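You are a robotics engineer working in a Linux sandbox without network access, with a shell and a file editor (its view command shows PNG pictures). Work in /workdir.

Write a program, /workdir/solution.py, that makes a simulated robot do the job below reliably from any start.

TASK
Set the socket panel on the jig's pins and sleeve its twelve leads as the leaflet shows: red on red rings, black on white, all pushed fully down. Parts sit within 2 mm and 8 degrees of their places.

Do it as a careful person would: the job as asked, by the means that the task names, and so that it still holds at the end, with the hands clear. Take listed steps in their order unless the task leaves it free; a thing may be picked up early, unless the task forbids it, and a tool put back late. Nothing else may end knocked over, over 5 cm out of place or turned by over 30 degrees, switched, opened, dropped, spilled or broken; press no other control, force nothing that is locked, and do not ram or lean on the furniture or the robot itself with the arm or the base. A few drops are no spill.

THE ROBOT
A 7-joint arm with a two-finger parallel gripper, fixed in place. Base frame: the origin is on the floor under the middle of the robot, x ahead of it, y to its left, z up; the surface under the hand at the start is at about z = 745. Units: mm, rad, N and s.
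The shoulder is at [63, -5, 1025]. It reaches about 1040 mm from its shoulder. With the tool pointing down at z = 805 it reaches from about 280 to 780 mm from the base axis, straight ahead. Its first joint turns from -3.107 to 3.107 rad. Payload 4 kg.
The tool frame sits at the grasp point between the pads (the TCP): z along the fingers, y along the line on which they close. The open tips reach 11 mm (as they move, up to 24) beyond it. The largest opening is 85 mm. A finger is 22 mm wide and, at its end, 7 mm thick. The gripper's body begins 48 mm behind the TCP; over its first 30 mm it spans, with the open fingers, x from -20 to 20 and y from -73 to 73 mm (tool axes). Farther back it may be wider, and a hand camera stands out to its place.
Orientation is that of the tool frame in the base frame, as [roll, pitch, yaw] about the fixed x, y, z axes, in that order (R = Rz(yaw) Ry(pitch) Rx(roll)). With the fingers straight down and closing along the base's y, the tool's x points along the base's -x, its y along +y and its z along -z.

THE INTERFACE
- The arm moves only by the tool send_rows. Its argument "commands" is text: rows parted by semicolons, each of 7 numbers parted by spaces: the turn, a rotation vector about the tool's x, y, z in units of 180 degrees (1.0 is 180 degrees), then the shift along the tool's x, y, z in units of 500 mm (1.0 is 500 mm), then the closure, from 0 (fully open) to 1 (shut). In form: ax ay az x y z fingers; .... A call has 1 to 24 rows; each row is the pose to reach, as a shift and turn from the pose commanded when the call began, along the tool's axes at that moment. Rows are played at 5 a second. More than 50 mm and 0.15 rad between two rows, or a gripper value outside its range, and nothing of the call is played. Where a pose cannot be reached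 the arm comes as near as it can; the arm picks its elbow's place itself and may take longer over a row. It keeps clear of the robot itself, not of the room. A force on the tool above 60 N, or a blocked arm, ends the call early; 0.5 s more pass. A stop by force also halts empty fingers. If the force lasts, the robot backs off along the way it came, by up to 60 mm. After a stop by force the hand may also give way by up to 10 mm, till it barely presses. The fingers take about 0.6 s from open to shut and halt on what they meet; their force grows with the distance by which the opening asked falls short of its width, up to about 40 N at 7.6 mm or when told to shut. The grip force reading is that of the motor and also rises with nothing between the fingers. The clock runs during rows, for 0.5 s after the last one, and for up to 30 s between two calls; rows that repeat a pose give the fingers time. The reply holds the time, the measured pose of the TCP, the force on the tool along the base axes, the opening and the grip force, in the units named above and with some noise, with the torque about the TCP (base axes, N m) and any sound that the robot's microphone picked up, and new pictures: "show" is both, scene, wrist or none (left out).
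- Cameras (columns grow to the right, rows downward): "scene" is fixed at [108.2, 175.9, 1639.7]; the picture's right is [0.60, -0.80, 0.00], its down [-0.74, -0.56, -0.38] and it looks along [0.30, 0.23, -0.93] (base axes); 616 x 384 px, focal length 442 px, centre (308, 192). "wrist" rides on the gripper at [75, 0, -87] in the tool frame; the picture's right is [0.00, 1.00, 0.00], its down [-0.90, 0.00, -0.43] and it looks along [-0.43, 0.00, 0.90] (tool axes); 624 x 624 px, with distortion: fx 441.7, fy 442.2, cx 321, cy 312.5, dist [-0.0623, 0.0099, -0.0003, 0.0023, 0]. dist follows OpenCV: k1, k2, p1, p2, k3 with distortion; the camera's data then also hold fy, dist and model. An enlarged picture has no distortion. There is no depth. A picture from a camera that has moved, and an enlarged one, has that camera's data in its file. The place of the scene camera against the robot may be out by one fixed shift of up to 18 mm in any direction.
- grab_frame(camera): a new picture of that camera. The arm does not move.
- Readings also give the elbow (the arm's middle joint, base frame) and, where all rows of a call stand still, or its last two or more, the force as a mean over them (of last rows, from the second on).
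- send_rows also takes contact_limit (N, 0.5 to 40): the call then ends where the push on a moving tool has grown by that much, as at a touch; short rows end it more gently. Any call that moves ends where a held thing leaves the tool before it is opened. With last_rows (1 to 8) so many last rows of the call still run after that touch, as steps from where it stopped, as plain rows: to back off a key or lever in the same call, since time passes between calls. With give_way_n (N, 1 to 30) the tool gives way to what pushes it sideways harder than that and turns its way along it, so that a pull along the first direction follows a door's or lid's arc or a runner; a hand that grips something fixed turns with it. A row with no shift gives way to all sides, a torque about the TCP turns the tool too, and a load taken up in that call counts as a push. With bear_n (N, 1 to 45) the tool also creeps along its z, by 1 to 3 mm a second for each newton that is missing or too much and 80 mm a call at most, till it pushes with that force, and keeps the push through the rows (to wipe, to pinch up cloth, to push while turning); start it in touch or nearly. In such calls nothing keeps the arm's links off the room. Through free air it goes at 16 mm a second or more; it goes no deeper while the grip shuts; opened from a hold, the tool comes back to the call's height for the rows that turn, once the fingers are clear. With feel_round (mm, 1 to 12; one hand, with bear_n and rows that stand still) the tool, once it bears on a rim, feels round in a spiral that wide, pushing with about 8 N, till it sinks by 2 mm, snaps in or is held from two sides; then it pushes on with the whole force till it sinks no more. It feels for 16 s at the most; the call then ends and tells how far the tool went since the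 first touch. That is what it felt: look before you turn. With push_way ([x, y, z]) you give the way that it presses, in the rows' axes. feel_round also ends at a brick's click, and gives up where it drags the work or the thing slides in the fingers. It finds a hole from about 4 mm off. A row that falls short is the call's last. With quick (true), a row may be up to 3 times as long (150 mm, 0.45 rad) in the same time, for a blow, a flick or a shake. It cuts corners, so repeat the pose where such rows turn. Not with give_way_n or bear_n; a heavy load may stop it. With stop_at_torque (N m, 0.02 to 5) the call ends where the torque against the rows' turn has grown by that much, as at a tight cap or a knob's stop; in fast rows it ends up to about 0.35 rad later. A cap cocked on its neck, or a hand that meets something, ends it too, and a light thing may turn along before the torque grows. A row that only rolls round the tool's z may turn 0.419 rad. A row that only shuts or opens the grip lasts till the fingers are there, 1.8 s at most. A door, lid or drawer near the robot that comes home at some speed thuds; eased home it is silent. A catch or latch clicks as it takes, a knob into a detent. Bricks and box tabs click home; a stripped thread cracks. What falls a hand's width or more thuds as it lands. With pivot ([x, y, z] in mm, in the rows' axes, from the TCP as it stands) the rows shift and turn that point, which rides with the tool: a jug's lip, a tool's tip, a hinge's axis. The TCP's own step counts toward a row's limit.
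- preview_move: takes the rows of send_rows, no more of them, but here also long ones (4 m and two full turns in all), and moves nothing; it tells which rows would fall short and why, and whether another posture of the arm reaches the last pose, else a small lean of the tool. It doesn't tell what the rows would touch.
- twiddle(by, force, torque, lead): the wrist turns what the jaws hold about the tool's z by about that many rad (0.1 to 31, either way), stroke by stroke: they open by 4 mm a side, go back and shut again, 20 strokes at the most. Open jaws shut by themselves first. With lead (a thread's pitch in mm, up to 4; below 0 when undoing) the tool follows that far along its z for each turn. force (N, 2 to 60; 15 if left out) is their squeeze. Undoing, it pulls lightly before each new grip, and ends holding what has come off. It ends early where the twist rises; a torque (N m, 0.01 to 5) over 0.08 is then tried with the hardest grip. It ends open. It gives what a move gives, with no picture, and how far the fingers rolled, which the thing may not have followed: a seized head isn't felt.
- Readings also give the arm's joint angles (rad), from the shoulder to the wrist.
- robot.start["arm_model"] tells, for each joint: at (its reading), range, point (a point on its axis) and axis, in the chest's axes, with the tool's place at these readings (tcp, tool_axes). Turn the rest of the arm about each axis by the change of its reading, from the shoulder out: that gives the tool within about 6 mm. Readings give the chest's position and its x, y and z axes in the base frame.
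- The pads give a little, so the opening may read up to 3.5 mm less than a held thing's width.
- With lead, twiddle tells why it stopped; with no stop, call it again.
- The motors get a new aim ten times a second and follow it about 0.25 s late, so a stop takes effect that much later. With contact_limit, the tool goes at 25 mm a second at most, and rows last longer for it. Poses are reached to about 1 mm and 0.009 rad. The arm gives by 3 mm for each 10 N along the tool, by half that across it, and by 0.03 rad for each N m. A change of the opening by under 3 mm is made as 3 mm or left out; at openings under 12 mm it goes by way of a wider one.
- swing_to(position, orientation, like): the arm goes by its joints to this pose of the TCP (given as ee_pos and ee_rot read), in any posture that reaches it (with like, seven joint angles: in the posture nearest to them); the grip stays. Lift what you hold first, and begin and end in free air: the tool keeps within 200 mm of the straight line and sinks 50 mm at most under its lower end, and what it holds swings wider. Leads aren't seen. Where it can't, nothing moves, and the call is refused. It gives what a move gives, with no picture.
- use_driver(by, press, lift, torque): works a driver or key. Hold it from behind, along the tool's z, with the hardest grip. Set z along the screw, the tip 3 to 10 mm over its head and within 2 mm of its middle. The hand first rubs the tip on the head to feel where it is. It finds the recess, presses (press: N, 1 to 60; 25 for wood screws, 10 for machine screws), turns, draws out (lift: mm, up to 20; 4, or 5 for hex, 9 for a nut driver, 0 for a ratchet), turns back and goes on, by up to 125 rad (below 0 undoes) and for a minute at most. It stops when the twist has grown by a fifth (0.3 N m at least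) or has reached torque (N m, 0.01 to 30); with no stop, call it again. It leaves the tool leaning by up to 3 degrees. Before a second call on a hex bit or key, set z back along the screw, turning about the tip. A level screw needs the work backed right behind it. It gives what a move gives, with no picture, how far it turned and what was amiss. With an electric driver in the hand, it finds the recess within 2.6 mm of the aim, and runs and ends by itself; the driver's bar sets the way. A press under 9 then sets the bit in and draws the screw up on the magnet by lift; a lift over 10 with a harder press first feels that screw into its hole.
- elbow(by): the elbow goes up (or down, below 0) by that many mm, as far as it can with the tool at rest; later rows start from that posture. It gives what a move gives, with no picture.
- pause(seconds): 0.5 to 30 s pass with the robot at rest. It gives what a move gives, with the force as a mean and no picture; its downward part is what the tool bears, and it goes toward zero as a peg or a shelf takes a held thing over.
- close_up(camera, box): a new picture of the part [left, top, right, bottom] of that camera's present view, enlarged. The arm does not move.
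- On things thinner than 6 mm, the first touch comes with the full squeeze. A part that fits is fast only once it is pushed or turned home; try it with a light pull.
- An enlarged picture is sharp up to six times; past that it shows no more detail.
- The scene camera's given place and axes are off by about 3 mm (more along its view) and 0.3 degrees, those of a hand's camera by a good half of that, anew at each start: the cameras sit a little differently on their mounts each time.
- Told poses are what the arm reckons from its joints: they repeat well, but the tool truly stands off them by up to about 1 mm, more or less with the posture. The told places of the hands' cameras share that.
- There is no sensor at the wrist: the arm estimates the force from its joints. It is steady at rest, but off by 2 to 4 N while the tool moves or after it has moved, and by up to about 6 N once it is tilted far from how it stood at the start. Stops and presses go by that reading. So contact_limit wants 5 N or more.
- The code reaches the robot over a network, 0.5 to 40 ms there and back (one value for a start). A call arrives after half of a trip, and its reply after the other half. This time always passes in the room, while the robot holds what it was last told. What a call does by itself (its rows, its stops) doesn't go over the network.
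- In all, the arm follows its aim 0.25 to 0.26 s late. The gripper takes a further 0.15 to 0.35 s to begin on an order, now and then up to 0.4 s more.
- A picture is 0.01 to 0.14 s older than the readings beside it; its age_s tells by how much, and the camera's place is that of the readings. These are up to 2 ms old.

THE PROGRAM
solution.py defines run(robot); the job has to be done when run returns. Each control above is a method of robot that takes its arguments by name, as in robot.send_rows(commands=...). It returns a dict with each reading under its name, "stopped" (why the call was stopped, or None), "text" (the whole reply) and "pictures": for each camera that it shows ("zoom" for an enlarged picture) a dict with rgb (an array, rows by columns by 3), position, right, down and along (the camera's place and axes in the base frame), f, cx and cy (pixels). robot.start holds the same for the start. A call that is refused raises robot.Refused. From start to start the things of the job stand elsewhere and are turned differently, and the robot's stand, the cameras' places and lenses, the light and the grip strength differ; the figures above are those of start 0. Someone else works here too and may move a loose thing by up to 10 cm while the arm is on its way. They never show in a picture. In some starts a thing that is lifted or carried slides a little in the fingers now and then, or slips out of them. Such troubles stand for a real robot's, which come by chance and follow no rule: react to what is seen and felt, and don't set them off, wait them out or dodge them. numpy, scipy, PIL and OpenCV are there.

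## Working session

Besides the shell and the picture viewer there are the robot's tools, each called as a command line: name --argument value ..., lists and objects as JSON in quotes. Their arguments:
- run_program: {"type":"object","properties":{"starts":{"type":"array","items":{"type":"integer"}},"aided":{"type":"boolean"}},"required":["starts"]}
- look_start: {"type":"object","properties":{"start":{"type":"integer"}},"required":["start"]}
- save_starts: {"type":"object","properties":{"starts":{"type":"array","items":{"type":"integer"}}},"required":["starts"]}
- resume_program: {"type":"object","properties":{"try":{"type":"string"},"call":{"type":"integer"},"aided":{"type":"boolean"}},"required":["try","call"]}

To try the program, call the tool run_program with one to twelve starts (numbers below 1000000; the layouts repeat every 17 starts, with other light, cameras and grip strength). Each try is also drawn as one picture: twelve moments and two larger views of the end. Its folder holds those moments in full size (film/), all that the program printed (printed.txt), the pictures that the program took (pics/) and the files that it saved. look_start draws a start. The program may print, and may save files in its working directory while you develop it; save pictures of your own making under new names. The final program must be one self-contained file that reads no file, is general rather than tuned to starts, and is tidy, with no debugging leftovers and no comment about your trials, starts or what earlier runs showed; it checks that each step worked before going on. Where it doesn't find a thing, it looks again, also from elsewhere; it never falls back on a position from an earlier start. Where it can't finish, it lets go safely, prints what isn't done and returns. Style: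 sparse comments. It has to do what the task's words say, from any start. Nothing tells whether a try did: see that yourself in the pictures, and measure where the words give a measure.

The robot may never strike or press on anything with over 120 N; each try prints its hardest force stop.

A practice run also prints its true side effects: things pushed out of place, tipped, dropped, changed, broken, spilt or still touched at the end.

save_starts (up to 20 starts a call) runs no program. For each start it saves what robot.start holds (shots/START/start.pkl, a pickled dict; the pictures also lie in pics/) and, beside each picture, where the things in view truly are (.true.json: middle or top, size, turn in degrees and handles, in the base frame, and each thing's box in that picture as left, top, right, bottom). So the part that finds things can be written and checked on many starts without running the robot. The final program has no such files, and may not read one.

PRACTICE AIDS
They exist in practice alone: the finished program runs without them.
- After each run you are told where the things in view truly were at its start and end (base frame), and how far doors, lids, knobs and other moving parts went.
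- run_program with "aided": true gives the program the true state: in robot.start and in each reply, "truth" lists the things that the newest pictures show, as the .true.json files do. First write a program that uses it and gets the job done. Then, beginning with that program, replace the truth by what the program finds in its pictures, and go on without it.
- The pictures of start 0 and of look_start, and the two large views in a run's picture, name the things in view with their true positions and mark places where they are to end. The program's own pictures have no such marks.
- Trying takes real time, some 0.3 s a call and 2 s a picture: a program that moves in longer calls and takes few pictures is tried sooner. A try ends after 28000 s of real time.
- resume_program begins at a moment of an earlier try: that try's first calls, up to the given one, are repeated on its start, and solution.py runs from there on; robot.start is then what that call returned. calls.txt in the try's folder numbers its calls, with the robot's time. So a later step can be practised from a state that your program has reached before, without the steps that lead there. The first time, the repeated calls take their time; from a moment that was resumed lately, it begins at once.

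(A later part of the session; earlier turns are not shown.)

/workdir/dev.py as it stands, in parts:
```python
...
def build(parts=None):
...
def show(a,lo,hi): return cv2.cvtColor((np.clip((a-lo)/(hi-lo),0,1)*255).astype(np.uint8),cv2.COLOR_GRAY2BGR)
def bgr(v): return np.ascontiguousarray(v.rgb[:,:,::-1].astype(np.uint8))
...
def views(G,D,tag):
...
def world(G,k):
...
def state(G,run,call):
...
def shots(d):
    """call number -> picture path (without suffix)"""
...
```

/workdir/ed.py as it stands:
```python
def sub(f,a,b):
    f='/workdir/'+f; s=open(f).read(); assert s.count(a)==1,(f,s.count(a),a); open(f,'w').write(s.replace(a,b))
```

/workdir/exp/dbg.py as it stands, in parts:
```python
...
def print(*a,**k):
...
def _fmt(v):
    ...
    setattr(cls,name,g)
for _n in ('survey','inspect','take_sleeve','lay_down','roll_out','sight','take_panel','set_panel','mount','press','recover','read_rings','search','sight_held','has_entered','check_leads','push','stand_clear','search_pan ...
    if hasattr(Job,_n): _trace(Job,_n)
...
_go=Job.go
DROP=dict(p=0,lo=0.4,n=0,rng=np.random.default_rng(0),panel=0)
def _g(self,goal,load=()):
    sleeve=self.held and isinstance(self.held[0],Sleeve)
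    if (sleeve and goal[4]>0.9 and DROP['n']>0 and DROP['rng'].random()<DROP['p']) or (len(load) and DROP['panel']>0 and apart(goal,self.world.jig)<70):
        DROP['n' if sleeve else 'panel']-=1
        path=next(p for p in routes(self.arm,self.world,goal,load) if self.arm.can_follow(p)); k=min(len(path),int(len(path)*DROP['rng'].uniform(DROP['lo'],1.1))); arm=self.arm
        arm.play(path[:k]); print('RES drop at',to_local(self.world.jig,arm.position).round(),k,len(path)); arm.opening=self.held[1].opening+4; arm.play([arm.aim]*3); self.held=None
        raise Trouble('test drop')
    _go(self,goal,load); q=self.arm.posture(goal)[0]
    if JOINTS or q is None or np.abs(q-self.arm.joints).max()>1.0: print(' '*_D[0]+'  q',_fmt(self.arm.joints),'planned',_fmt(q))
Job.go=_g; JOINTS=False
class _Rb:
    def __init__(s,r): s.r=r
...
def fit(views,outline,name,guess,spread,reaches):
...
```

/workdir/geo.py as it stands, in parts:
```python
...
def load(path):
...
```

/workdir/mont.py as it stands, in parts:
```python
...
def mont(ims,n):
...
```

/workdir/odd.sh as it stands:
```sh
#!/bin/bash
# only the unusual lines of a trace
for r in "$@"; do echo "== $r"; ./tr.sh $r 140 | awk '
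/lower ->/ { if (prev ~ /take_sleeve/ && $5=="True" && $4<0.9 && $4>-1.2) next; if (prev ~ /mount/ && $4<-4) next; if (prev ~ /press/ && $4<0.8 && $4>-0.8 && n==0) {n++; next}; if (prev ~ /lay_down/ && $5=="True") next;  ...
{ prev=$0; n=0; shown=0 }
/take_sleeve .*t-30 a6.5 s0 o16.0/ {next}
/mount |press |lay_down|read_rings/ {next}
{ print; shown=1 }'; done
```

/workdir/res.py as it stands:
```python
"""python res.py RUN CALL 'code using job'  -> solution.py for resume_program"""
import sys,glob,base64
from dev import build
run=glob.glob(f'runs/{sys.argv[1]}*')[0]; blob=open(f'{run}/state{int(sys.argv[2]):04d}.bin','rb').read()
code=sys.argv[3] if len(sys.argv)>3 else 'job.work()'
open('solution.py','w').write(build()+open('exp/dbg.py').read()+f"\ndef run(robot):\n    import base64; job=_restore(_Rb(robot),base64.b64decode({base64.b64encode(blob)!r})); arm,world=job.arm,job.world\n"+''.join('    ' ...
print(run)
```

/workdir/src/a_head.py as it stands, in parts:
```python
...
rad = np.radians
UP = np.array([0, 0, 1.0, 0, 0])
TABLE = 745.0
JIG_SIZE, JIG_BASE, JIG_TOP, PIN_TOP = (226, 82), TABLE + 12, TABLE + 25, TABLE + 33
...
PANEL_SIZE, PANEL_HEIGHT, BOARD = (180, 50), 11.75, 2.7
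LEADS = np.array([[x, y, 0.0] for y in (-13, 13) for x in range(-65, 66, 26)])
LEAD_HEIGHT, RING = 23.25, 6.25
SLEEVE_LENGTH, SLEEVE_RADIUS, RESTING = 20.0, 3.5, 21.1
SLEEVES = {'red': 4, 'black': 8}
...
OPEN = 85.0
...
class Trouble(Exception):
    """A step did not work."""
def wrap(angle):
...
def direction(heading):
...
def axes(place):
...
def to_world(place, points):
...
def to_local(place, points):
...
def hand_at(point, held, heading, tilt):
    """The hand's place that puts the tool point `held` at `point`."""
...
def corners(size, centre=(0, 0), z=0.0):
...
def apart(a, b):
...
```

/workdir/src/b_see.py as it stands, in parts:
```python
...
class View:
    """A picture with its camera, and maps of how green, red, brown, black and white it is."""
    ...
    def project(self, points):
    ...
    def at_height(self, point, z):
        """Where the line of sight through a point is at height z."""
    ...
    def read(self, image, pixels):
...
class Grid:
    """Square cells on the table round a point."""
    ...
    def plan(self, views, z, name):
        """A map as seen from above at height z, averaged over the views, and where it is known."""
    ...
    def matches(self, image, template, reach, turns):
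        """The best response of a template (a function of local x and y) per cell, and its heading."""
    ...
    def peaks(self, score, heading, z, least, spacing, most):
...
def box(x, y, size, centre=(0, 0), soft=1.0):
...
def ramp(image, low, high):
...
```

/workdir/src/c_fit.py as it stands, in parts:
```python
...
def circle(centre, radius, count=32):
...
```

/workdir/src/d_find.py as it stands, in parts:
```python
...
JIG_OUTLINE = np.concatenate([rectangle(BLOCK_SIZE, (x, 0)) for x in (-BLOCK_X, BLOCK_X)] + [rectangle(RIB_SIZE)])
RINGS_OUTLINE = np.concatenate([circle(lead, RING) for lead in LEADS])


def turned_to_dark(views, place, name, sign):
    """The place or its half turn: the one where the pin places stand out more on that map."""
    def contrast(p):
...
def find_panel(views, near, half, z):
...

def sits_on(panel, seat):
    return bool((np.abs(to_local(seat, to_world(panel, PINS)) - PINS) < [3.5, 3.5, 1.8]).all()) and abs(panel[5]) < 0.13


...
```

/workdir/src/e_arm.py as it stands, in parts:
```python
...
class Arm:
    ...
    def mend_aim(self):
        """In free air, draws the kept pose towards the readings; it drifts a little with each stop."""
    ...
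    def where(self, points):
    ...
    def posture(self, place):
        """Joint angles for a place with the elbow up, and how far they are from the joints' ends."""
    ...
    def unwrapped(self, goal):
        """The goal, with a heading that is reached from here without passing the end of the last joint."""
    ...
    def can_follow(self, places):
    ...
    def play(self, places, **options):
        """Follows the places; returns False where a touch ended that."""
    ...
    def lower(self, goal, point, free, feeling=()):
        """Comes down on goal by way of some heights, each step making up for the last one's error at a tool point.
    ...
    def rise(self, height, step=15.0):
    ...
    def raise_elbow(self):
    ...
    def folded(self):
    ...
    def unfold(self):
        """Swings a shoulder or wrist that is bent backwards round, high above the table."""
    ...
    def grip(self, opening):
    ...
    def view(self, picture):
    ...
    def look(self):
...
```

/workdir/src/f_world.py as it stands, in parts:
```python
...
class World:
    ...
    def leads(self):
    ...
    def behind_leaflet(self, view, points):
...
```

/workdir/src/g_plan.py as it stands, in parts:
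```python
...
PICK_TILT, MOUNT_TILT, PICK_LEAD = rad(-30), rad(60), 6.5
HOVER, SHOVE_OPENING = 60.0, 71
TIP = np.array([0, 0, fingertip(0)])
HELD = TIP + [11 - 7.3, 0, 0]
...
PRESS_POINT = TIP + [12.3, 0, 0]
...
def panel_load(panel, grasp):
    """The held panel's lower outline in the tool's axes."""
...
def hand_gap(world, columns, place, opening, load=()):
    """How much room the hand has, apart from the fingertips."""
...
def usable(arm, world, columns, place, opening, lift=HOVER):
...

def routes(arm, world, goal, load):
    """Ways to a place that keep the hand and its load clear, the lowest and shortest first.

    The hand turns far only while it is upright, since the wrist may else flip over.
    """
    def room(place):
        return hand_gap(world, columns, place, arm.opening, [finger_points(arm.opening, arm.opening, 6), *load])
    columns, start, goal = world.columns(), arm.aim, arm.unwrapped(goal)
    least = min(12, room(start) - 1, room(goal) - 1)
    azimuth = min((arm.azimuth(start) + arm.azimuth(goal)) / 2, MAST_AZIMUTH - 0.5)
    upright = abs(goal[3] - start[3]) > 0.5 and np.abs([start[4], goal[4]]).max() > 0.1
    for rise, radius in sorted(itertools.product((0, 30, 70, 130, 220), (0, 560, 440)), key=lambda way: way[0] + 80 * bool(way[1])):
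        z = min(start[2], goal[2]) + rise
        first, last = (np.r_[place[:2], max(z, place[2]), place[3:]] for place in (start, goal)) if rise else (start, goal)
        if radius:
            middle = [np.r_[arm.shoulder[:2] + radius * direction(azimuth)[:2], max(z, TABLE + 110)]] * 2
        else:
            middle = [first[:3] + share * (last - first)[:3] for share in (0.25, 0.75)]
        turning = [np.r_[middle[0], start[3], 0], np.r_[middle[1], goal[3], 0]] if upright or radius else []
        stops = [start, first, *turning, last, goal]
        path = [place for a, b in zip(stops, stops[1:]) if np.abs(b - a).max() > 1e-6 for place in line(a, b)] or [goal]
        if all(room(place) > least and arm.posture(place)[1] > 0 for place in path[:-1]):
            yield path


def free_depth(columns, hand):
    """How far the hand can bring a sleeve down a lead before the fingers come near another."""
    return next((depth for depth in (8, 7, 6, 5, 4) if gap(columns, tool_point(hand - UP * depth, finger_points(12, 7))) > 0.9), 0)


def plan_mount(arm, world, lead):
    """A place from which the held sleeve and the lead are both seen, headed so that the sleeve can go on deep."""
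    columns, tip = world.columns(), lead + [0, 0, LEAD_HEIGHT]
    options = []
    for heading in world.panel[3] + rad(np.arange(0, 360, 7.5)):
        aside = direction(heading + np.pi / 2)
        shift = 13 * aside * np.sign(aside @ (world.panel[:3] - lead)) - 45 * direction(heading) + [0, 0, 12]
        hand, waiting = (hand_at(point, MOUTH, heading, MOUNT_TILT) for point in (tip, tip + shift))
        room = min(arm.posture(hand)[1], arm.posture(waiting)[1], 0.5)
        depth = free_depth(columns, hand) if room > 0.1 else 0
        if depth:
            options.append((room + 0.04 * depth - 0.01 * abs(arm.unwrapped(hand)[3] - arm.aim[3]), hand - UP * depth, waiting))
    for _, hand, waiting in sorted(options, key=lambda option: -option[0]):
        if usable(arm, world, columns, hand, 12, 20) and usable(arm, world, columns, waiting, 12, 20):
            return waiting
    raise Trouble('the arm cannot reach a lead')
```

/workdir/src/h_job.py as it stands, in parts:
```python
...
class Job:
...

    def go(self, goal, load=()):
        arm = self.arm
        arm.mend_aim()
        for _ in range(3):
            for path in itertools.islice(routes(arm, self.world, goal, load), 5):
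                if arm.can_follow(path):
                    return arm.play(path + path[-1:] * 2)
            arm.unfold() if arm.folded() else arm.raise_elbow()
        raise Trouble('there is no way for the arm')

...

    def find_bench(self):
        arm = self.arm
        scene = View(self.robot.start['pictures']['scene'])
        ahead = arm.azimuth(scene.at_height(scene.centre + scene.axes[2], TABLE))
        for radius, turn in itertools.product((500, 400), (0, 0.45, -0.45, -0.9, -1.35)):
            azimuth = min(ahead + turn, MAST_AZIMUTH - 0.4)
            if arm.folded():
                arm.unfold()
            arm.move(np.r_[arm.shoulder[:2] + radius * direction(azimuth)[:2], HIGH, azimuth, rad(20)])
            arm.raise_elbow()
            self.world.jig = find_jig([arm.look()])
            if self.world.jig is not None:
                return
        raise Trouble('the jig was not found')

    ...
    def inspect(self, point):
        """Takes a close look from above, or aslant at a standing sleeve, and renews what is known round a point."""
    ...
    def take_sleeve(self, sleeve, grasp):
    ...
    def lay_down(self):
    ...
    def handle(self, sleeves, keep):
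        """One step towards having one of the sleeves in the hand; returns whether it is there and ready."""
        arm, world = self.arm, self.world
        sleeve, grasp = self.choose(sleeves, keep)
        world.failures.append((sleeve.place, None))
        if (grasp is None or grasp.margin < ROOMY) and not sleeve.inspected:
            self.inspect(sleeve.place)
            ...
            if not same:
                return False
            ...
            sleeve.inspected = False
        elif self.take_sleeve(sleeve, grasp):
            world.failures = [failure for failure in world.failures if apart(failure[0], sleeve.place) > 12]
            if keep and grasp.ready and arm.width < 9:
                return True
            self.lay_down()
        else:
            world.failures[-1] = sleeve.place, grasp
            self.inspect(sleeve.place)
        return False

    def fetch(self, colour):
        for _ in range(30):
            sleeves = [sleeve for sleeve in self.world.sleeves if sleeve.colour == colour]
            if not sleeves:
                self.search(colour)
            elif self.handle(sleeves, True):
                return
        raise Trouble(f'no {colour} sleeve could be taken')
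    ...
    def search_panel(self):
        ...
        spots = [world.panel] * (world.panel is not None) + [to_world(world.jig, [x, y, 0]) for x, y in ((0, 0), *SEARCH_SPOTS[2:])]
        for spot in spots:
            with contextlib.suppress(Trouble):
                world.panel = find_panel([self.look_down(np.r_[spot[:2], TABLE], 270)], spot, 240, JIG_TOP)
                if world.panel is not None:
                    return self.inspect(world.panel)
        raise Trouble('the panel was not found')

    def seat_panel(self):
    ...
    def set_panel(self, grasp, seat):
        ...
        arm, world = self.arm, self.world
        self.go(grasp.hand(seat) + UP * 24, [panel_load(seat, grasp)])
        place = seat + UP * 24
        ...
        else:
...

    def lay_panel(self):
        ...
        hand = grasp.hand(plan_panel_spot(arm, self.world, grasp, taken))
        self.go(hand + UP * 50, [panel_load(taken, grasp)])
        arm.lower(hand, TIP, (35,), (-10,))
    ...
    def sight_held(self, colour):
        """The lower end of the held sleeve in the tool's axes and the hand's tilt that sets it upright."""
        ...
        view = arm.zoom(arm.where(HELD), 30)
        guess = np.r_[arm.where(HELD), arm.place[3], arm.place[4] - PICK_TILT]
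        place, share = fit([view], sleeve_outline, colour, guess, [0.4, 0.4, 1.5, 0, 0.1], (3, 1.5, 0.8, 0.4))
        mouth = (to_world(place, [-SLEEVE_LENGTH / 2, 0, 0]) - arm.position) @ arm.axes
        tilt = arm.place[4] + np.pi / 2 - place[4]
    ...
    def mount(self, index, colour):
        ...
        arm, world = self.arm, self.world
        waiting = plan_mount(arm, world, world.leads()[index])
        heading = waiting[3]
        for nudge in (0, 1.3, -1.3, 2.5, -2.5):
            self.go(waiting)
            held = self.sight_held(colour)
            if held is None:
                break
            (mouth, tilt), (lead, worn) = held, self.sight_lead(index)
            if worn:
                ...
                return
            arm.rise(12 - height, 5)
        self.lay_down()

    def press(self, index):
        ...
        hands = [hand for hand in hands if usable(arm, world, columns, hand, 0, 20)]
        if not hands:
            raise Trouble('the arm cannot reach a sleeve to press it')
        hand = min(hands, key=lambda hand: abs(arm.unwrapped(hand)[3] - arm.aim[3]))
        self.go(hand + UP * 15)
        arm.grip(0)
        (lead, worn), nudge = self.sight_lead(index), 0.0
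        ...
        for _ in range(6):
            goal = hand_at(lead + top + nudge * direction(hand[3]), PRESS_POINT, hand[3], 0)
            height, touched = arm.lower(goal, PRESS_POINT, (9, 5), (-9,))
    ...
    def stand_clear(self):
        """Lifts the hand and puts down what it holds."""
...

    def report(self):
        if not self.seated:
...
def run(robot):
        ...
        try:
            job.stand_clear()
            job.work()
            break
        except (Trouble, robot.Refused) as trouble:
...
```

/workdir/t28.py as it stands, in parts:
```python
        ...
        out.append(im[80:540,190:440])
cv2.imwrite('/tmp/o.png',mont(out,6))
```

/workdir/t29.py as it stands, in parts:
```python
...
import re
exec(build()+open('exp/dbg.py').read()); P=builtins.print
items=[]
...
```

```bash
cd /workdir && python - <<'E'
from ed import sub
s=open('src/h_job.py').read()
a=s.index('    def go(self, goal'); b=s.index('    def find_bench(self):')
s=s[:a]+'''    def go(self, *goals, load=()):
        """Moves to the first of the goals that the arm can reach from here, and returns it."""
        arm = self.arm
        arm.mend_aim()
        for _ in range(3):
            for goal in goals:
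                for path in itertools.islice(routes(arm, self.world, goal, load), 5):
                    if arm.can_follow(path):
                        arm.play(path + path[-1:] * 2)
                        return goal
            arm.unfold() if arm.folded() else arm.raise_elbow()
        raise Trouble('there is no way for the arm')

    def look_down(self, point, height, leans=(0, 0.25, 0.5)):
        """A picture of a point from about so high above it."""
        self.go(*plan_looks(self.arm, self.world, point, height, leans))
        self.arm.grip(OPEN)
        return self.arm.look()

'''+s[b:]
open('src/h_job.py','w').write(s)
sub('src/h_job.py','UP * 24, [panel_load(seat, grasp)])','UP * 24, load=[panel_load(seat, grasp)])')
sub('src/h_job.py','UP * 50, [panel_load(taken, grasp)])','UP * 50, load=[panel_load(taken, grasp)])')
sub('src/g_plan.py','''def free_depth(''','''def plan_looks(arm, world, point, height, leans):
    """Places from which the camera is aimed at a point, those with the first lean and easy joints first."""
    columns, options = world.columns(), []
    for (rank, lean), higher, turn in itertools.product(enumerate(leans), (0, 50), (0, 0.7, -0.7, 1.4, -1.4)):
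        heading = arm.azimuth(point) + turn
        eye = point[:3] + (height + higher) * ([0, 0, 1] - np.tan(lean) * direction(heading))
        place = hand_at(eye, arm.lens.centre, heading, rad(25) + lean)
        room = arm.posture(place)[1]
        if room > 0.15:
            options.append((rank + higher / 100 + 0.1 * abs(turn) - min(room, 0.5), place))
    places = (place for _, place in sorted(options, key=lambda option: option[0]))
    return list(itertools.islice((place for place in places if hand_gap(world, columns, place, OPEN) > 12), 6))


def free_depth(''')
sub('src/g_plan.py','''    """A place from which the held sleeve and the lead are both seen, headed so that the sleeve can go on deep."""''',
'''    """Places from which the held sleeve and the lead are both seen, headed so that the sleeve can go on deep."""''')
sub('src/g_plan.py','''    for _, hand, waiting in sorted(options, key=lambda option: -option[0]):
        if usable(arm, world, columns, hand, 12, 20) and usable(arm, world, columns, waiting, 12, 20):
            return waiting
    raise Trouble('the arm cannot reach a lead')''','''    chosen = []
    for _, hand, waiting in sorted(options, key=lambda option: -option[0]):
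        if (len(chosen) < 4 and all(abs(wrap(hand[3] - other[3])) > 0.3 for other in chosen)
                and usable(arm, world, columns, hand, 12, 20) and usable(arm, world, columns, waiting, 12, 20)):
            chosen.append(waiting)
    return chosen''')
sub('src/h_job.py','''        guess = np.r_[arm.where(HELD), arm.place[3], arm.place[4] - PICK_TILT]
        place, share = fit([view], sleeve_outline, colour, guess, [0.4, 0.4, 1.5, 0, 0.1], (3, 1.5, 0.8, 0.4))
''','''        image = view.maps[colour] - 0.5 * view.rgb[..., 1] / view.level
        fits = [fit([view], sleeve_outline, image, np.r_[arm.where(HELD + [ahead, 0, 0]), arm.place[3], arm.place[4] - PICK_TILT],
                    [0.4, 0.4, 1.5, 0, 0.1], (reach, 1, 0.8, 0.4)) for ahead, reach in ((0.5, 1), (2, 1), (-1, 1), (0, 3))]
        place, share = max(fits, key=lambda result: result[1])
''')
sub('src/h_job.py','''        waiting = plan_mount(arm, world, world.leads()[index])
        heading = waiting[3]
        for nudge in (0, 1.3, -1.3, 2.5, -2.5):
            self.go(waiting)
            held = self.sight_held(colour)
            if held is None:
                break
''','''        waiting = self.go(*plan_mount(arm, world, world.leads()[index]))
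        heading = waiting[3]
        for nudge in (0, 1.3, -1.3, 2.5, -2.5):
            held = self.sight_held(colour)
            if held is None:  # once more, against another background
                self.go(waiting + np.r_[25 * direction(heading), 0, 0])
                held = self.sight_held(colour)
                self.go(waiting)
            if held is None:
                break
''')
sub('src/h_job.py','''            arm.rise(12 - height, 5)
        self.lay_down()''','''            arm.rise(12 - height, 5)
            self.go(waiting)
        self.lay_down()''')
sub('src/h_job.py','''        if not hands:
            raise Trouble('the arm cannot reach a sleeve to press it')
        hand = min(hands, key=lambda hand: abs(arm.unwrapped(hand)[3] - arm.aim[3]))
        self.go(hand + UP * 15)
''','''        hands.sort(key=lambda hand: abs(arm.unwrapped(hand)[3] - arm.aim[3]))
        heading = self.go(*(hand + UP * 15 for hand in hands))[3]
''')
sub('src/h_job.py','nudge * direction(hand[3]), PRESS_POINT, hand[3], 0)','nudge * direction(heading), PRESS_POINT, heading, 0)')
sub('src/h_job.py','''        elif self.take_sleeve(sleeve, grasp):
            world.failures = [failure for failure in world.failures if apart(failure[0], sleeve.place) > 12]
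            if keep and grasp.ready and arm.width < 9:
                return True
            self.lay_down()
        else:
            world.failures[-1] = sleeve.place, grasp
            self.inspect(sleeve.place)
        return False
''','''        else:
            world.failures[-1] = sleeve.place, grasp
            if not self.take_sleeve(sleeve, grasp):
                self.inspect(sleeve.place)
                return False
            world.failures = [failure for failure in world.failures if apart(failure[0], sleeve.place) > 12]
            if keep and grasp.ready and arm.width < 9:
                return True
            self.lay_down()
        return False
''')
sub('src/h_job.py','''    def report(self):''','''    def withdraw(self):
        self.stand_clear()
        if self.world.grid is not None:
            azimuth = self.arm.azimuth(self.world.jig) - 0.7
            self.go(np.r_[self.arm.shoulder[:2] + 450 * direction(azimuth)[:2], TABLE + 300, azimuth, 0])

    def report(self):''')
sub('src/h_job.py','''    try:
        job.stand_clear()
    except''','''    try:
        job.withdraw()
    except''')
sub('exp/dbg.py','''def _g(self,goal,load=()):
''','''def _g(self,*goals,load=()):
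    if not goals: return _go(self)
    goal=goals[0]
''')
sub('exp/dbg.py',"    _go(self,goal,load); q=self.arm.posture(goal)[0]\n","    r=_go(self,*goals,load=load); q=self.arm.posture(r)[0]\n    if r is not goal: print('   OTHER GOAL',_fmt(r))\n")
sub('exp/dbg.py',"_fmt(self.arm.joints),'planned',_fmt(q))\n","_fmt(self.arm.joints),'planned',_fmt(q))\n    return r\n")
E
grep -n "def _g" -A14 exp/dbg.py | cut -c1-140; for r in 232 225 229 226; do ./odd.sh 045_start$r | grep -v "stand_clear\|check_leads\|survey" | cut -c1-120 | head -32; done
```

```text
45:def _g(self,*goals,load=()):
46-    if not goals: return _go(self)
47-    goal=goals[0]
48-    sleeve=self.held and isinstance(self.held[0],Sleeve)
49-    if (sleeve and goal[4]>0.9 and DROP['n']>0 and DROP['rng'].random()<DROP['p']) or (len(load) and DROP['panel']>0 and apart(goal,self.
50-        DROP['n' if sleeve else 'panel']-=1
51-        path=next(p for p in routes(self.arm,self.world,goal,load) if self.arm.can_follow(p)); k=min(len(path),int(len(path)*DROP['rng'].
52-        arm.play(path[:k]); print('RES drop at',to_local(self.world.jig,arm.position).round(),k,len(path)); arm.opening=self.held[1].open
53-        raise Trouble('test drop')
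54-    r=_go(self,*goals,load=load); q=self.arm.posture(r)[0]
55-    if r is not goal: print('   OTHER GOAL',_fmt(r))
56-    if JOINTS or q is None or np.abs(q-self.arm.joints).max()>1.0: print(' '*_D[0]+'  q',_fmt(self.arm.joints),'planned',_fmt(q))
57-    return r
58-Job.go=_g; JOINTS=False
59-class _Rb:
== 045_start232
[15s #9] take_sleeve red[544.9, 488.1, 760.5, 0.7] G(turn0 t0 a7 s0 o16.0 m4.5)
[62s #28] inspect [566.01, 447.24, 770.0, 5.5, 0.0]
[72s #35] take_panel G(turn0 t0 a0 s0 o64 m5.0)
 [75s #38] sight_panel [474.84, 383.96, 756.75, 5.52, 0.0, 0.0]
   sight_panel -> [475.98, 383.41, 756.03, 5.52, -0.0, 0.0] w 64.4
 lower -> h 0.90 False off 0.24 0.53 w 64.4
  take_panel -> True w 50.0
[86s #44] set_panel G(turn0 t0 a0 s0 o64 m5.0) [566.48, 447.23, 772.27, 5.49, 0.0]
 [87s #46] sight_panel [566.48, 447.23, 796.27, 5.49, 0.0]
   sight_panel -> [566.26, 446.86, 794.26, 5.49, -0.01, 0.01] w 50.0
 lower -> h -0.32 True off 0.37 0.15 w 50.0
 [94s #51] sight_panel [566.84, 447.07, 771.95, 5.49, 0.0]
   sight_panel -> [566.85, 447.07, 771.96, 5.49, -0.0, 0.01] w 50.0
 [98s #54] sight_panel [566.48, 447.23, 772.27, 5.49, 0.0]
   sight_panel -> [566.72, 447.09, 771.85, 5.49, -0.0, 0.0] w 64.0
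  set_panel -> True w 64.0
[526s #337] take_sleeve black[715.3, 385.1, 748.5, 2.0] G(turn270 t25 a-2 s0 o29.0 m4.5)
 lower -> h -1.59 True off -0.46 -0.15 w 28.8
[598s #383] take_sleeve black[480.9, 452.9, 748.5, 2.0] G(turn90 t0 a7 s0 o29.0 m4.2)
 lower -> h -1.26 True off -0.28 -0.34 w 28.8
[676s #429] inspect [433.56, 557.78, 758.5, 2.99, 0.0]
[686s #434] take_sleeve black[434.5, 557.5, 758.5, -0.1] G(turn90 t40 a-1 s0 o29.0 m2.4)
== 045_start225
[15s #9] inspect [424.81, 447.26, 770.0, 5.5, 0.0]
[40s #15] take_panel G(turn0 t0 a0 s0 o64 m5.0)
 [44s #18] sight_panel [448.47, 243.65, 756.75, 5.47, 0.0, 0.0]
   sight_panel -> [449.27, 243.4, 756.55, 5.47, -0.0, 0.0] w 64.0
 lower -> h 0.30 False off 0.39 0.44 w 64.0
  take_panel -> True w 49.9
[54s #24] set_panel G(turn0 t0 a0 s0 o64 m5.0) [424.96, 447.32, 772.71, 5.5, 0.0]
 [56s #26] sight_panel [424.96, 447.32, 796.71, 5.5, 0.0]
   sight_panel -> [424.49, 448.07, 796.73, 5.49, -0.01, 0.0] w 49.9
 lower -> h -0.08 True off 0.17 0.25 w 49.9
 [62s #31] sight_panel [425.26, 447.38, 772.63, 5.5, 0.0]
   sight_panel -> [425.26, 447.37, 772.65, 5.49, -0.0, 0.0] w 49.9
 [66s #34] sight_panel [424.96, 447.32, 772.71, 5.5, 0.0]
   sight_panel -> [425.01, 447.33, 772.68, 5.49, -0.0, 0.0] w 64.7
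  set_panel -> True w 64.7
[144s #91] inspect [410.33, 554.29, 748.5, 2.51, 0.0]
[153s #96] take_sleeve red[410.0, 554.2, 748.5, 2.5] G(turn0 t-30 a6.5 s0 o12.5 m2.8)
[191s #121] take_sleeve red[456.7, 523.2, 748.5, 1.9] G(turn0 t0 a0 s0 o16.0 m4.5)
   STOP send_rows stopped in row 17: the held thing left the tool; the commanded pose is now the measured one
Trouble: the arm was stopped: stopped in row 17: the held thing left the tool; the commanded pose is now the measured on
   STOP send_rows stopped in row 15: the held thing left the tool; the commanded pose is now the measured one
Trouble: the arm was stopped: stopped in row 15: the held thing left the tool; the commanded pose is now the measured on
[630s #396] take_sleeve black[343.8, 538.4, 748.5, 0.8] G(turn90 t0 a7 s0 o29.0 m3.9)
[698s #440] inspect [190.99, 657.74, 748.5, 1.26, 0.0]
[706s #445] take_sleeve black[190.6, 658.3, 748.5, 1.2] G(turn0 t0 a12 s0 o16.0 m2.7)
[770s #488] inspect [209.09, 552.77, 748.5, 1.91, 0.0]
[778s #493] take_sleeve black[209.2, 552.6, 748.5, 1.9] G(turn90 t0 a9 s0 o25.5 m2.6)
== 045_start229
[15s #9] take_sleeve black[327.3, 492.3, 760.5, 1.9] G(turn90 t0 a0 s0 o29.0 m4.5)
[62s #29] take_sleeve black[507.5, 415.2, 760.5, 2.0] G(turn0 t0 a16 s0 o16.0 m4.1)
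[91s #48] inspect [424.02, 448.22, 770.0, 5.5, 0.0]
[103s #55] take_panel G(turn0 t0 a0 s0 o64 m5.0)
 [112s #59] sight_panel [309.22, 355.39, 756.75, 2.63, 0.0, 0.0]
   sight_panel -> [310.23, 354.58, 757.15, 2.63, -0.0, 0.0] w 64.0
 lower -> h -0.50 False off 0.08 0.01 w 64.0
  take_panel -> True w 50.2
[122s #65] set_panel G(turn0 t0 a0 s0 o64 m5.0) [424.91, 448.33, 773.76, 5.5, 0.0]
   STOP send_rows stopped in row 14: the held thing left the tool; the commanded pose is now the measured one
Trouble: the arm was stopped: stopped in row 14: the held thing left the tool; the commanded pose is now the measured on
[138s #79] search_panel
 [152s #82] inspect [358.8, 388.67, 764.59, 1.36, 0.09, -0.05]
[154s #85] take_panel G(turn0 t0 a0 s0 o64 m5.0)
 [158s #88] sight_panel [358.8, 388.67, 764.59, 1.36, 0.09, -0.05]
   sight_panel -> [358.96, 388.16, 764.4, 1.36, 0.08, -0.05] w 64.4
 lower -> h -0.18 False off -0.47 0.23 w 64.4
  take_panel -> True w 50.2
[168s #94] lay_panel
 lower -> h 4.28 True off 0.60 0.04 w 50.2
[196s #112] inspect [424.27, 448.37, 770.0, 5.5, 0.0]
[214s #118] take_panel G(turn0 t0 a0 s0 o64 m5.0)
 [222s #122] sight_panel [363.98, 349.49, 756.75, 2.16, 0.0, 0.0]
   sight_panel -> [364.84, 348.7, 757.06, 2.16, -0.0, 0.0] w 64.4
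 lower -> h -0.20 False off -0.26 -0.23 w 64.4
  take_panel -> True w 50.2
[233s #128] set_panel G(turn0 t0 a0 s0 o64 m5.0) [424.72, 448.17, 773.68, 5.5, 0.0]
 [239s #131] sight_panel [424.72, 448.17, 797.68, 5.5, 0.0]
   sight_panel -> [424.4, 448.43, 797.76, 5.5, -0.0, 0.0] w 50.2
 lower -> h -0.22 True off 0.49 0.17 w 50.2
 [245s #136] sight_panel [425.18, 447.95, 773.46, 5.5, 0.0]
== 045_start226
[15s #9] take_sleeve black[436.9, 462.0, 760.5, 2.1] G(turn270 t0 a9 s0 o29.0 m3.6)
[94s #48] inspect [460.45, 412.5, 770.0, 5.5, 0.0]
[109s #56] take_panel G(turn0 t0 a0 s0 o64 m5.0)
 [113s #59] sight_panel [480.24, 210.43, 756.75, 6.0, 0.0, 0.0]
   sight_panel -> [480.81, 209.45, 756.81, 6.0, -0.0, 0.0] w 64.3
 lower -> h -0.10 False off 0.02 0.60 w 64.3
  take_panel -> True w 50.0
[124s #65] set_panel G(turn0 t0 a0 s0 o64 m5.0) [460.63, 411.8, 773.01, 5.5, 0.0]
 [126s #67] sight_panel [460.63, 411.8, 797.01, 5.5, 0.0]
   sight_panel -> [460.07, 411.9, 796.77, 5.51, 0.0, 0.01] w 50.0
 lower -> h 0.06 True off -0.17 -0.05 w 50.0
 [133s #72] sight_panel [460.47, 411.88, 773.07, 5.5, 0.0]
   sight_panel -> [460.47, 411.88, 773.06, 5.5, -0.0, 0.0] w 50.0
 [136s #75] sight_panel [460.63, 411.8, 773.01, 5.5, 0.0]
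   sight_panel -> [460.77, 411.95, 772.81, 5.5, -0.0, 0.0] w 64.8
  set_panel -> True w 64.8
[282s #163] inspect [369.99, 505.68, 748.5, 1.91, 0.0]
[292s #168] take_sleeve red[370.6, 504.8, 748.5, 1.9] G(turn30 t0 a0 s0 o21.6 m2.2)
[465s #288] mount 2 black
 lower -> h -3.59 False off -0.87 -0.78 w 7.2
   STOP send_rows stopped in row 6: the held thing left the tool; the commanded pose is now the measured one
Trouble: the arm was stopped: stopped in row 6: the held thing left the tool; the commanded pose is now the measured one
[718s #455] inspect [322.07, 531.67, 758.5, 1.52, 0.0]
[731s #458] take_sleeve black[322.0, 531.1, 758.5, 1.5] G(turn180 t-30 a6.5 s-1.3 o12.5 m1.4)
```

```bash
cd /workdir && python - <<'E'
from ed import sub
sub('src/a_head.py','''LEAD_HEIGHT, RING = 23.25, 6.25
''','''LEAD_HEIGHT, RING, SOCKET_SIZE = 23.25, 6.25, (16, 11)
''')
sub('src/d_find.py','''def sits_on(''','''def spot_sockets(view, near, half):
    """Places of rows of six pale blocks, such as a toppled panel shows."""
    def template(x, y):
        blocks = box(x % 26, y, (12, 7), (13, 0), 2) * (np.abs(x) < 78)
        gaps = box((x + 13) % 26, y, (5, 7), (13, 0), 2) * (np.abs(x) < 60)
        return blocks * (np.abs(x) > 52), blocks * 0 + gaps, box(np.abs(x), y, (20, 7), (88, 0), 2)
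    grid = Grid(near, half, 2)
    pale = ramp(grid.plan([view], TABLE + 35, 'white')[0], 0.6, 1.0)
    score, heading = grid.matches(pale, template, 100, rad(np.arange(0, 180, 2)))
    return grid.peaks(score, heading, TABLE + 35, 0.45, 60, 3)


def lowest_point(panel):
    points = to_world(panel, PANEL_PROFILE)
    return points[points[:, 2].argmin()]


def fit_toppled(views, row):
    """The place of a panel that lies on its side or back at a row of sockets, and how well that agrees with the views."""
    def agreement(place):
        both = either = 0.0
        for view, pale in zip(views, images):
            drawn = np.zeros_like(pale)
            for lead in LEADS:
                cv2.fillConvexPoly(drawn, cv2.convexHull(view.project(to_world(place, lead + socket)).astype(np.int32)), 1)
            if to_local(place, view.centre)[2] > 0:
                cv2.fillConvexPoly(drawn, view.project(to_world(place, corners(PANEL_SIZE))).astype(np.int32), 0)
            both += (drawn * pale).sum()
            either += (drawn * view.free).sum() + pale.sum()
        return 2 * both / (either + 1)
    socket = np.r_[corners(SOCKET_SIZE, z=-BOARD), corners(SOCKET_SIZE, z=-PANEL_HEIGHT)]
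    images = []
    for view in views:
        region = np.zeros_like(view.free)
        around = np.r_[corners((170, 60), z=-25), corners((170, 60), z=10)]
        cv2.fillConvexPoly(region, cv2.convexHull(view.project(to_world(row, around)).astype(np.int32)), 1)
        images.append(ramp(view.maps['white'], 0.6, 0.9) * view.free * region)
    places = []
    for turn, roll, aside, floor in itertools.product((0, np.pi), TOPPLED, range(-21, 22, 3), (TABLE, JIG_BASE)):
        place = np.r_[to_world(row, [0, aside, 0])[:2], 0, row[3] + turn, 0, roll]
        place[2] = floor - lowest_point(place)[2]
        places.append(place)
    place = max(places, key=agreement)
    for step in np.tile(np.diag([2, 2, 0, 0.02, 0, 0]), (4, 1)):
        place = max(place, place + step, place - step, key=agreement)
    return place, agreement(place)


def sits_on(''')
sub('src/d_find.py','''RINGS_OUTLINE = np.concatenate([circle(lead, RING) for lead in LEADS])
''','''RINGS_OUTLINE = np.concatenate([circle(lead, RING) for lead in LEADS])
PANEL_PROFILE = np.array([[0, y * side, z] for side in (1, -1)
                          for y, z in ((25, 0), (25, -BOARD), (13, LEAD_HEIGHT), (18.5, -PANEL_HEIGHT))])
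TOPPLED = rad([117, 145, 180])
''')
E
cat > t30.py <<'E'
from dev import *
exec(build()+open('exp/dbg.py').read()); P=builtins.print
d='runs/044_start210'; job=state(globals(),'044_start210',299); w=job.world; S=shots(d); V=[]
for c in list(S)[-16:]:
    v=View(load(S[c]),job.arm.level); v.free[380:,:180]=0; v.free[380:,470:]=0; v.free[590:]=0
    t=time.time(); mid=v.at_height(v.centre+v.axes[2],TABLE)
    r=spot_sockets(v,mid,240)
    P(c,_fmt(v.centre),[(_fmt(p[:4]),round(s,2)) for p,s in r],round(time.time()-t,1)); V.append((v,r))
v1,r=V[3]; v2=V[4][0]
t=time.time(); p,s=fit_toppled([v1,v2],r[0][0]); P(p,s,time.time()-t)
E
python t30.py
```

```text
336 [703.8, 264.7, 1187.9] [('[604.25, 486.37, 780.0, 1.5]', 0.87), ('[880.25, 10.37, 780.0, 1.57]', 0.85), ('[460.25, 10.37, 780.0, 1.57]', 0.83)] 1.5
339 [510.7, 462.7, 1188.4] [('[541.97, 530.28, 780.0, 2.83]', 0.96), ('[471.97, 420.28, 780.0, 2.48]', 0.9), ('[713.97, 276.28, 780.0, 3.04]', 0.76)] 1.6
343 [312.3, 656.0, 1187.8] [('[538.59, 550.35, 780.0, 0.0]', 0.76), ('[504.59, 850.35, 780.0, 2.83]', 0.68), ('[442.59, 536.35, 780.0, 2.76]', 0.61)] 1.6
346 [531.1, 481.3, 1013.6] [('[539.86, 526.49, 780.0, 2.9]', 0.93), ('[469.86, 418.49, 780.0, 2.48]', 0.93), ('[487.86, 620.49, 780.0, 0.1]', 0.81)] 1.5
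349 [432.4, 381.9, 1014.7] [('[453.27, 601.25, 780.0, 1.82]', 0.97), ('[441.27, 513.25, 780.0, 1.64]', 0.97), ('[361.27, 621.25, 780.0, 1.57]', 0.93)] 1.5
352 [347.4, 552.7, 1013.8] [('[586.54, 645.07, 780.0, 0.0]', 0.87), ('[484.54, 589.07, 780.0, 1.01]', 0.82), ('[440.54, 529.07, 780.0, 2.79]', 0.71)] 1.3
355 [602.7, 298.4, 1014.7] [('[619.05, 357.19, 780.0, 1.85]', 0.8), ('[627.05, 459.19, 780.0, 0.94]', 0.74), ('[577.05, 521.19, 780.0, 1.12]', 0.68)] 1.2
358 [453.7, 658.0, 1014.0] [('[513.87, 560.06, 780.0, 0.03]', 0.87), ('[573.87, 710.06, 780.0, 1.64]', 0.84), ('[691.87, 638.06, 780.0, 0.0]', 0.81)] 1.5
361 [708.9, 404.4, 1014.3] [('[592.05, 471.08, 780.0, 1.4]', 0.9), ('[762.05, 643.08, 780.0, 1.57]', 0.79), ('[684.05, 585.08, 780.0, 0.52]', 0.64)] 1.6
364 [594.7, 545.6, 1014.6] [('[530.13, 567.66, 780.0, 1.05]', 0.65), ('[608.13, 573.66, 780.0, 2.37]', 0.64), ('[570.13, 519.66, 780.0, 1.33]', 0.57)] 1.5
367 [220.2, 650.9, 1015.2] [('[314.42, 542.71, 780.0, 0.63]', 0.53), ('[264.42, 698.71, 780.0, 3.07]', 0.49), ('[394.42, 698.71, 780.0, 0.07]', 0.49)] 1.6
370 [702.0, 170.2, 1014.9] [('[939.35, 80.07, 780.0, 0.0]', 0.83), ('[609.35, 242.07, 780.0, 1.22]', 0.59), ('[721.35, 232.07, 780.0, 1.54]', 0.58)] 1.5
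373 [346.7, 778.5, 1014.5] [('[265.97, 914.69, 780.0, 1.26]', 0.84), ('[311.97, 1000.69, 780.0, 1.82]', 0.8), ('[585.97, 852.69, 780.0, 0.59]', 0.57)] 1.6
376 [829.0, 299.1, 1014.4] [('[914.87, 169.73, 780.0, 0.24]', 0.53), ('[1016.87, 237.73, 780.0, 0.94]', 0.49), ('[1042.87, 177.73, 780.0, 3.04]', 0.48)] 1.6
379 [263.8, 423.2, 1015.2] [('[492.29, 453.5, 780.0, 3.04]', 0.95), ('[412.29, 495.5, 780.0, 2.16]', 0.79), ('[192.29, 469.5, 780.0, 2.02]', 0.63)] 1.6
382 [475.1, 212.6, 1015.1] [('[522.78, 451.55, 780.0, 1.57]', 0.96), ('[572.78, 339.55, 780.0, 2.34]', 0.69), ('[574.78, 241.55, 780.0, 0.91]', 0.56)] 1.5
[545.32 534.32 771.5    6.12   0.     2.53] 0.38459724 1.1017019748687744
```

```bash
cd /workdir && python - <<'E'
from ed import sub
sub('src/d_find.py','''        blocks = box(x % 26, y, (12, 7), (13, 0), 2) * (np.abs(x) < 78)
        gaps = box((x + 13) % 26, y, (5, 7), (13, 0), 2) * (np.abs(x) < 60)
        return blocks * (np.abs(x) > 52), blocks * 0 + gaps, box(np.abs(x), y, (20, 7), (88, 0), 2)
    grid = Grid(near, half, 2)
    pale = ramp(grid.plan([view], TABLE + 35, 'white')[0], 0.6, 1.0)
    score, heading = grid.matches(pale, template, 100, rad(np.arange(0, 180, 2)))
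    return grid.peaks(score, heading, TABLE + 35, 0.45, 60, 3)
''','''        gaps = box((x + 13) % 26, y, (5, 7), (13, 0), 2) * (np.abs(x) < 84)
        return gaps, *(box(np.abs(x), y, (12, 7), (middle, 0), 2) for middle in (13, 39, 65))
    grid = Grid(near, half, 2)
    not_pale = ramp(grid.plan([view], TABLE + 35, 'white')[0], 1.0, 0.6)
    score, heading = grid.matches(not_pale, template, 86, rad(np.arange(0, 180, 2)))
    return [row for row, _ in grid.peaks(score, heading, TABLE + 35, 0.55, 60, 2)]
''')
E
sed -i 's/\[(_fmt(p\[:4\]),round(s,2)) for p,s in r\]/[_fmt(p[:4]) for p in r]/; s/r\[0\]\[0\])/r[0])/' t30.py; python t30.py
```

```text
336 [703.8, 264.7, 1187.9] [] 1.8
339 [510.7, 462.7, 1188.4] ['[471.97, 420.28, 780.0, 2.48]'] 1.7
343 [312.3, 656.0, 1187.8] [] 1.9
346 [531.1, 481.3, 1013.6] ['[469.86, 418.49, 780.0, 2.48]'] 1.7
349 [432.4, 381.9, 1014.7] ['[473.27, 421.25, 780.0, 2.44]'] 2.0
352 [347.4, 552.7, 1013.8] [] 2.0
355 [602.7, 298.4, 1014.7] [] 2.0
358 [453.7, 658.0, 1014.0] [] 1.9
361 [708.9, 404.4, 1014.3] [] 1.9
364 [594.7, 545.6, 1014.6] [] 1.9
367 [220.2, 650.9, 1015.2] [] 1.9
370 [702.0, 170.2, 1014.9] [] 2.0
373 [346.7, 778.5, 1014.5] [] 1.8
376 [829.0, 299.1, 1014.4] [] 2.0
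379 [263.8, 423.2, 1015.2] [] 1.9
382 [475.1, 212.6, 1015.1] [] 1.9
[466.32 411.4  780.25   2.5    0.     3.14] 0.5194218 1.2335965633392334
```

```bash
cd /workdir && cat > t31.py <<'E'
from dev import *
exec(build().replace("    place = max(places, key=agreement)\n","    place = max(places, key=agreement); global DBG; DBG=sorted([(agreement(p),p) for p in places],key=lambda a:-a[0]),images\n")+open('exp/dbg.py').read()); P=builtins.print
d='runs/044_start210'; job=state(globals(),'044_start210',299); w=job.world; S=shots(d); V=[]
for c in (346,349):
    v=View(load(S[c]),job.arm.level); v.free[380:,:180]=0; v.free[380:,470:]=0; v.free[590:]=0; V.append(v)
row=spot_sockets(V[0],V[0].centre,240)[0]
p,s=fit_toppled(V,row); P(p,s)
for a,q in DBG[0][:6]: P(round(float(a),2),q)
q=[q for a,q in DBG[0] if q[5]<2.1][0]; P(q)
socket=np.r_[corners(SOCKET_SIZE,z=-BOARD),corners(SOCKET_SIZE,z=-PANEL_HEIGHT)]; out=[]
for v,im in zip(V,DBG[1]):
    u=v.project(row[:3]).astype(int); b=cv2.resize(bgr(v),None,fx=2,fy=2); 
    for lead in LEADS: cv2.polylines(b,[cv2.convexHull((2*v.project(to_world(q,lead+socket))).astype(np.int32))],True,(255,0,255))
    cv2.polylines(b,[(2*v.project(to_world(q,corners(PANEL_SIZE)))).astype(np.int32)],True,(0,255,255))
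    m=cv2.resize(show(im,0,1),None,fx=2,fy=2)
    out+=[x[2*u[1]-130:2*u[1]+130,max(0,2*u[0]-380):2*u[0]+380] for x in (b,m)]
cv2.imwrite('/tmp/o.png',mont(out,2))
E
python t31.py
```

```text
[472.95 421.66 767.28   5.62   0.     2.04] 0.54431283
0.54 [472.95 421.66 767.28   5.62   0.     2.04]
0.53 [471.1  419.3  779.28   5.62   0.     2.04]
0.52 [469.25 416.94 771.5    2.48   0.     2.53]
0.52 [465.56 412.21 780.25   2.48   0.     3.14]
0.52 [465.56 412.21 780.25   5.62   0.     3.14]
0.5 [467.41 414.57 783.5    2.48   0.     2.53]
[472.95 421.66 767.28   5.62   0.     2.04]
```

View /tmp/o.png

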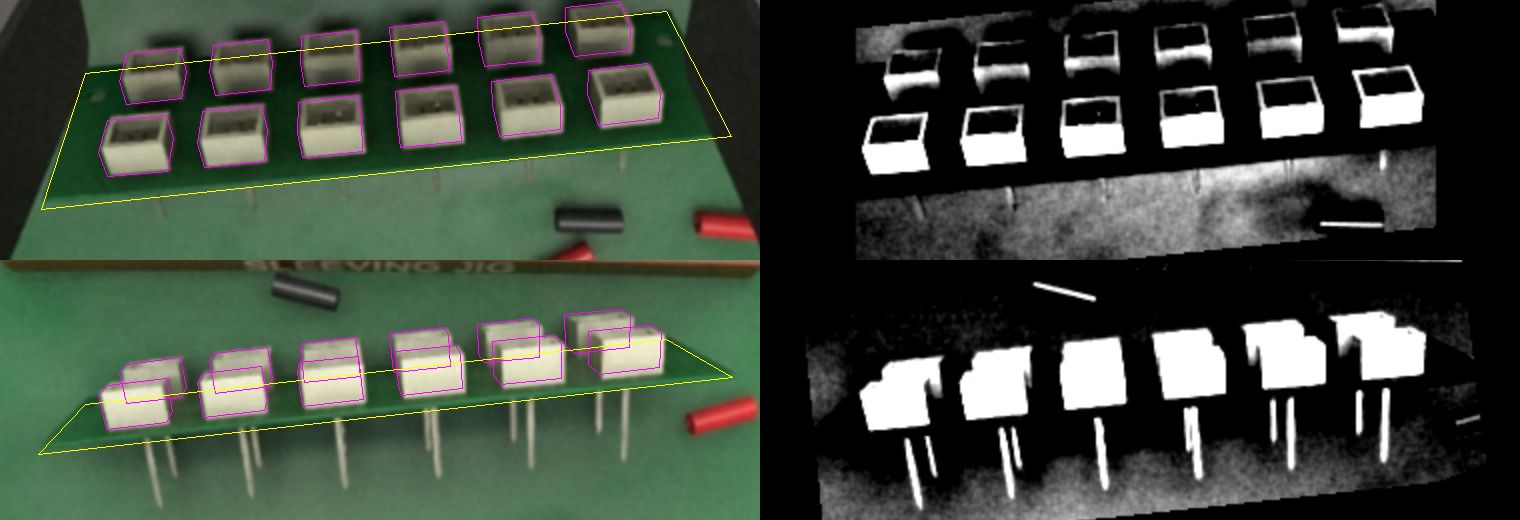

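```bash
cd /workdir && python - <<'E'
from ed import sub
sub('src/d_find.py','''def spot_sockets(view, near, half):
    """Places of rows of six pale blocks, such as a toppled panel shows."""''','''def colourless(view):
    return ramp(view.maps['green'], 0.14, 0.07) * ramp(view.maps['brown'], 0.13, 0.08) * ramp(view.maps['white'], 0.15, 0.3)


def spot_sockets(view, near, half):
    """Places of rows of six pale blocks, such as a toppled panel shows."""''')
sub('src/d_find.py','''    not_pale = ramp(grid.plan([view], TABLE + 35, 'white')[0], 1.0, 0.6)
    score, heading = grid.matches(not_pale, template''','''    score, heading = grid.matches(1 - grid.plan([view], TABLE + 35, colourless(view))[0], template''')
sub('src/d_find.py',"ramp(view.maps['white'], 0.6, 0.9) * view.free * region","colourless(view) * view.free * region")
sub('src/g_plan.py','''def routes(arm''','''def plan_righting(arm, world, panel):
    """The way of the shut fingertips that rolls a toppled panel, by a long edge, back towards its sockets."""
    edges, place = [], panel
    while place[5] > rad(75):
        edges.append(to_world(place, [0, PANEL_SIZE[1] / 2, 0]))
        pivot, turn = lowest_point(place), Rotation.from_rotvec(-0.1 * direction(panel[3]))
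        place = np.r_[pivot + turn.apply(place[:3] - pivot), place[3:5], place[5] - 0.1]
    ahead, columns = direction(panel[3] + np.pi / 2), world.columns()
    tips = np.array([edges[0] - 8 * ahead, *edges]) - 11 * ahead - [0, 0, 5]
    paths = [[hand_at(tip, TIP, panel[3] + turn, 0) for tip in tips] for turn in (np.pi / 2, -np.pi / 2)]
    return [path for path in paths if usable(arm, world, columns, path[0], 0) and usable(arm, world, columns, path[-1], 0)]


def routes(arm''')
sub('src/h_job.py','''        for spot in spots:
            with contextlib.suppress(Trouble):
                world.panel = find_panel([self.look_down(np.r_[spot[:2], TABLE], 270)], spot, 240, JIG_TOP)
                if world.panel is not None:
                    return self.inspect(world.panel)
        raise Trouble('the panel was not found')
''','''        for _ in range(len(spots) + 4):
            with contextlib.suppress(Trouble):
                spot = spots.pop(0) if spots else world.jig
                view = self.look_down(np.r_[spot[:2], TABLE], 270)
                world.panel = find_panel([view], spot, 240, JIG_TOP)
                if world.panel is not None:
                    return self.inspect(world.panel)
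                for row in spot_sockets(view, spot, 240):
                    if not world.behind_leaflet(view, row[:3]) and self.right_panel(row):
                        spots.insert(0, row)
                        break
        raise Trouble('the panel was not found')

    def right_panel(self, row):
        """Looks at a row of sockets from both sides and, if it is the toppled panel, tips that back."""
        arm = self.arm
        panel, agreement = fit_toppled([self.look_down(to_world(row, [0, y, 0]), 250) for y in (50, -50)], row)
        paths = plan_righting(arm, self.world, panel) if agreement > 0.55 else []
        if not paths:
            return False
        above = self.go(*(path[0] + UP * HOVER for path in paths))
        path = min(paths, key=lambda path: abs(wrap(path[0][3] - above[3])))
        arm.grip(0)
        if not arm.lower(path[0], TIP, (25,), (0,))[1]:
            arm.play([arm.unwrapped(place) for place in path], contact_limit=12)
        arm.rise(HOVER, 5)
        return True
''')
sub('exp/dbg.py',"'search_panel',","'search_panel','right_panel',")
E
python t30.py | cut -c1-100 | grep -v "\[\] "; python t31.py; python res.py 044_start210 289 "
def stop(self): raise KeyError('seated')
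Job.read_rings=stop
try: job.work()
except KeyError: print('RES seated')"; head -3 runs/044_start210/calls.txt; ls runs/044_start210/state028*
```

```text
339 [510.7, 462.7, 1188.4] ['[473.97, 422.28, 780.0, 2.51]'] 2.0
346 [531.1, 481.3, 1013.6] ['[473.86, 422.49, 780.0, 2.51]'] 2.0
349 [432.4, 381.9, 1014.7] ['[473.27, 421.25, 780.0, 2.44]'] 2.0
[474.1  420.07 767.28   5.61   0.     2.04] 0.8420261 1.1107845306396484
[472.95 421.66 767.28   5.62   0.     2.04] 0.85985553
0.86 [472.95 421.66 767.28   5.62   0.     2.04]
0.74 [471.1  419.3  767.28   5.62   0.     2.04]
0.72 [474.79 424.03 767.28   5.62   0.     2.04]
0.66 [474.79 424.03 779.28   5.62   0.     2.04]
0.66 [471.1  419.3  779.28   5.62   0.     2.04]
0.65 [482.18 433.48 783.5    2.48   0.     2.53]
[472.95 421.66 767.28   5.62   0.     2.04]
runs/044_start210
1 1.2 s send_rows
2 6.0 s send_rows
3 6.0 s grab_frame
runs/044_start210/state0285.bin
runs/044_start210/state0288.bin
runs/044_start210/state0289.bin
```

```bash
cd /workdir && python res.py 037_start210 199 "DROP.update(panel=9,lo=.45)
$(cat exp/pdrop.txt)"
```

```text
runs/037_start210
```

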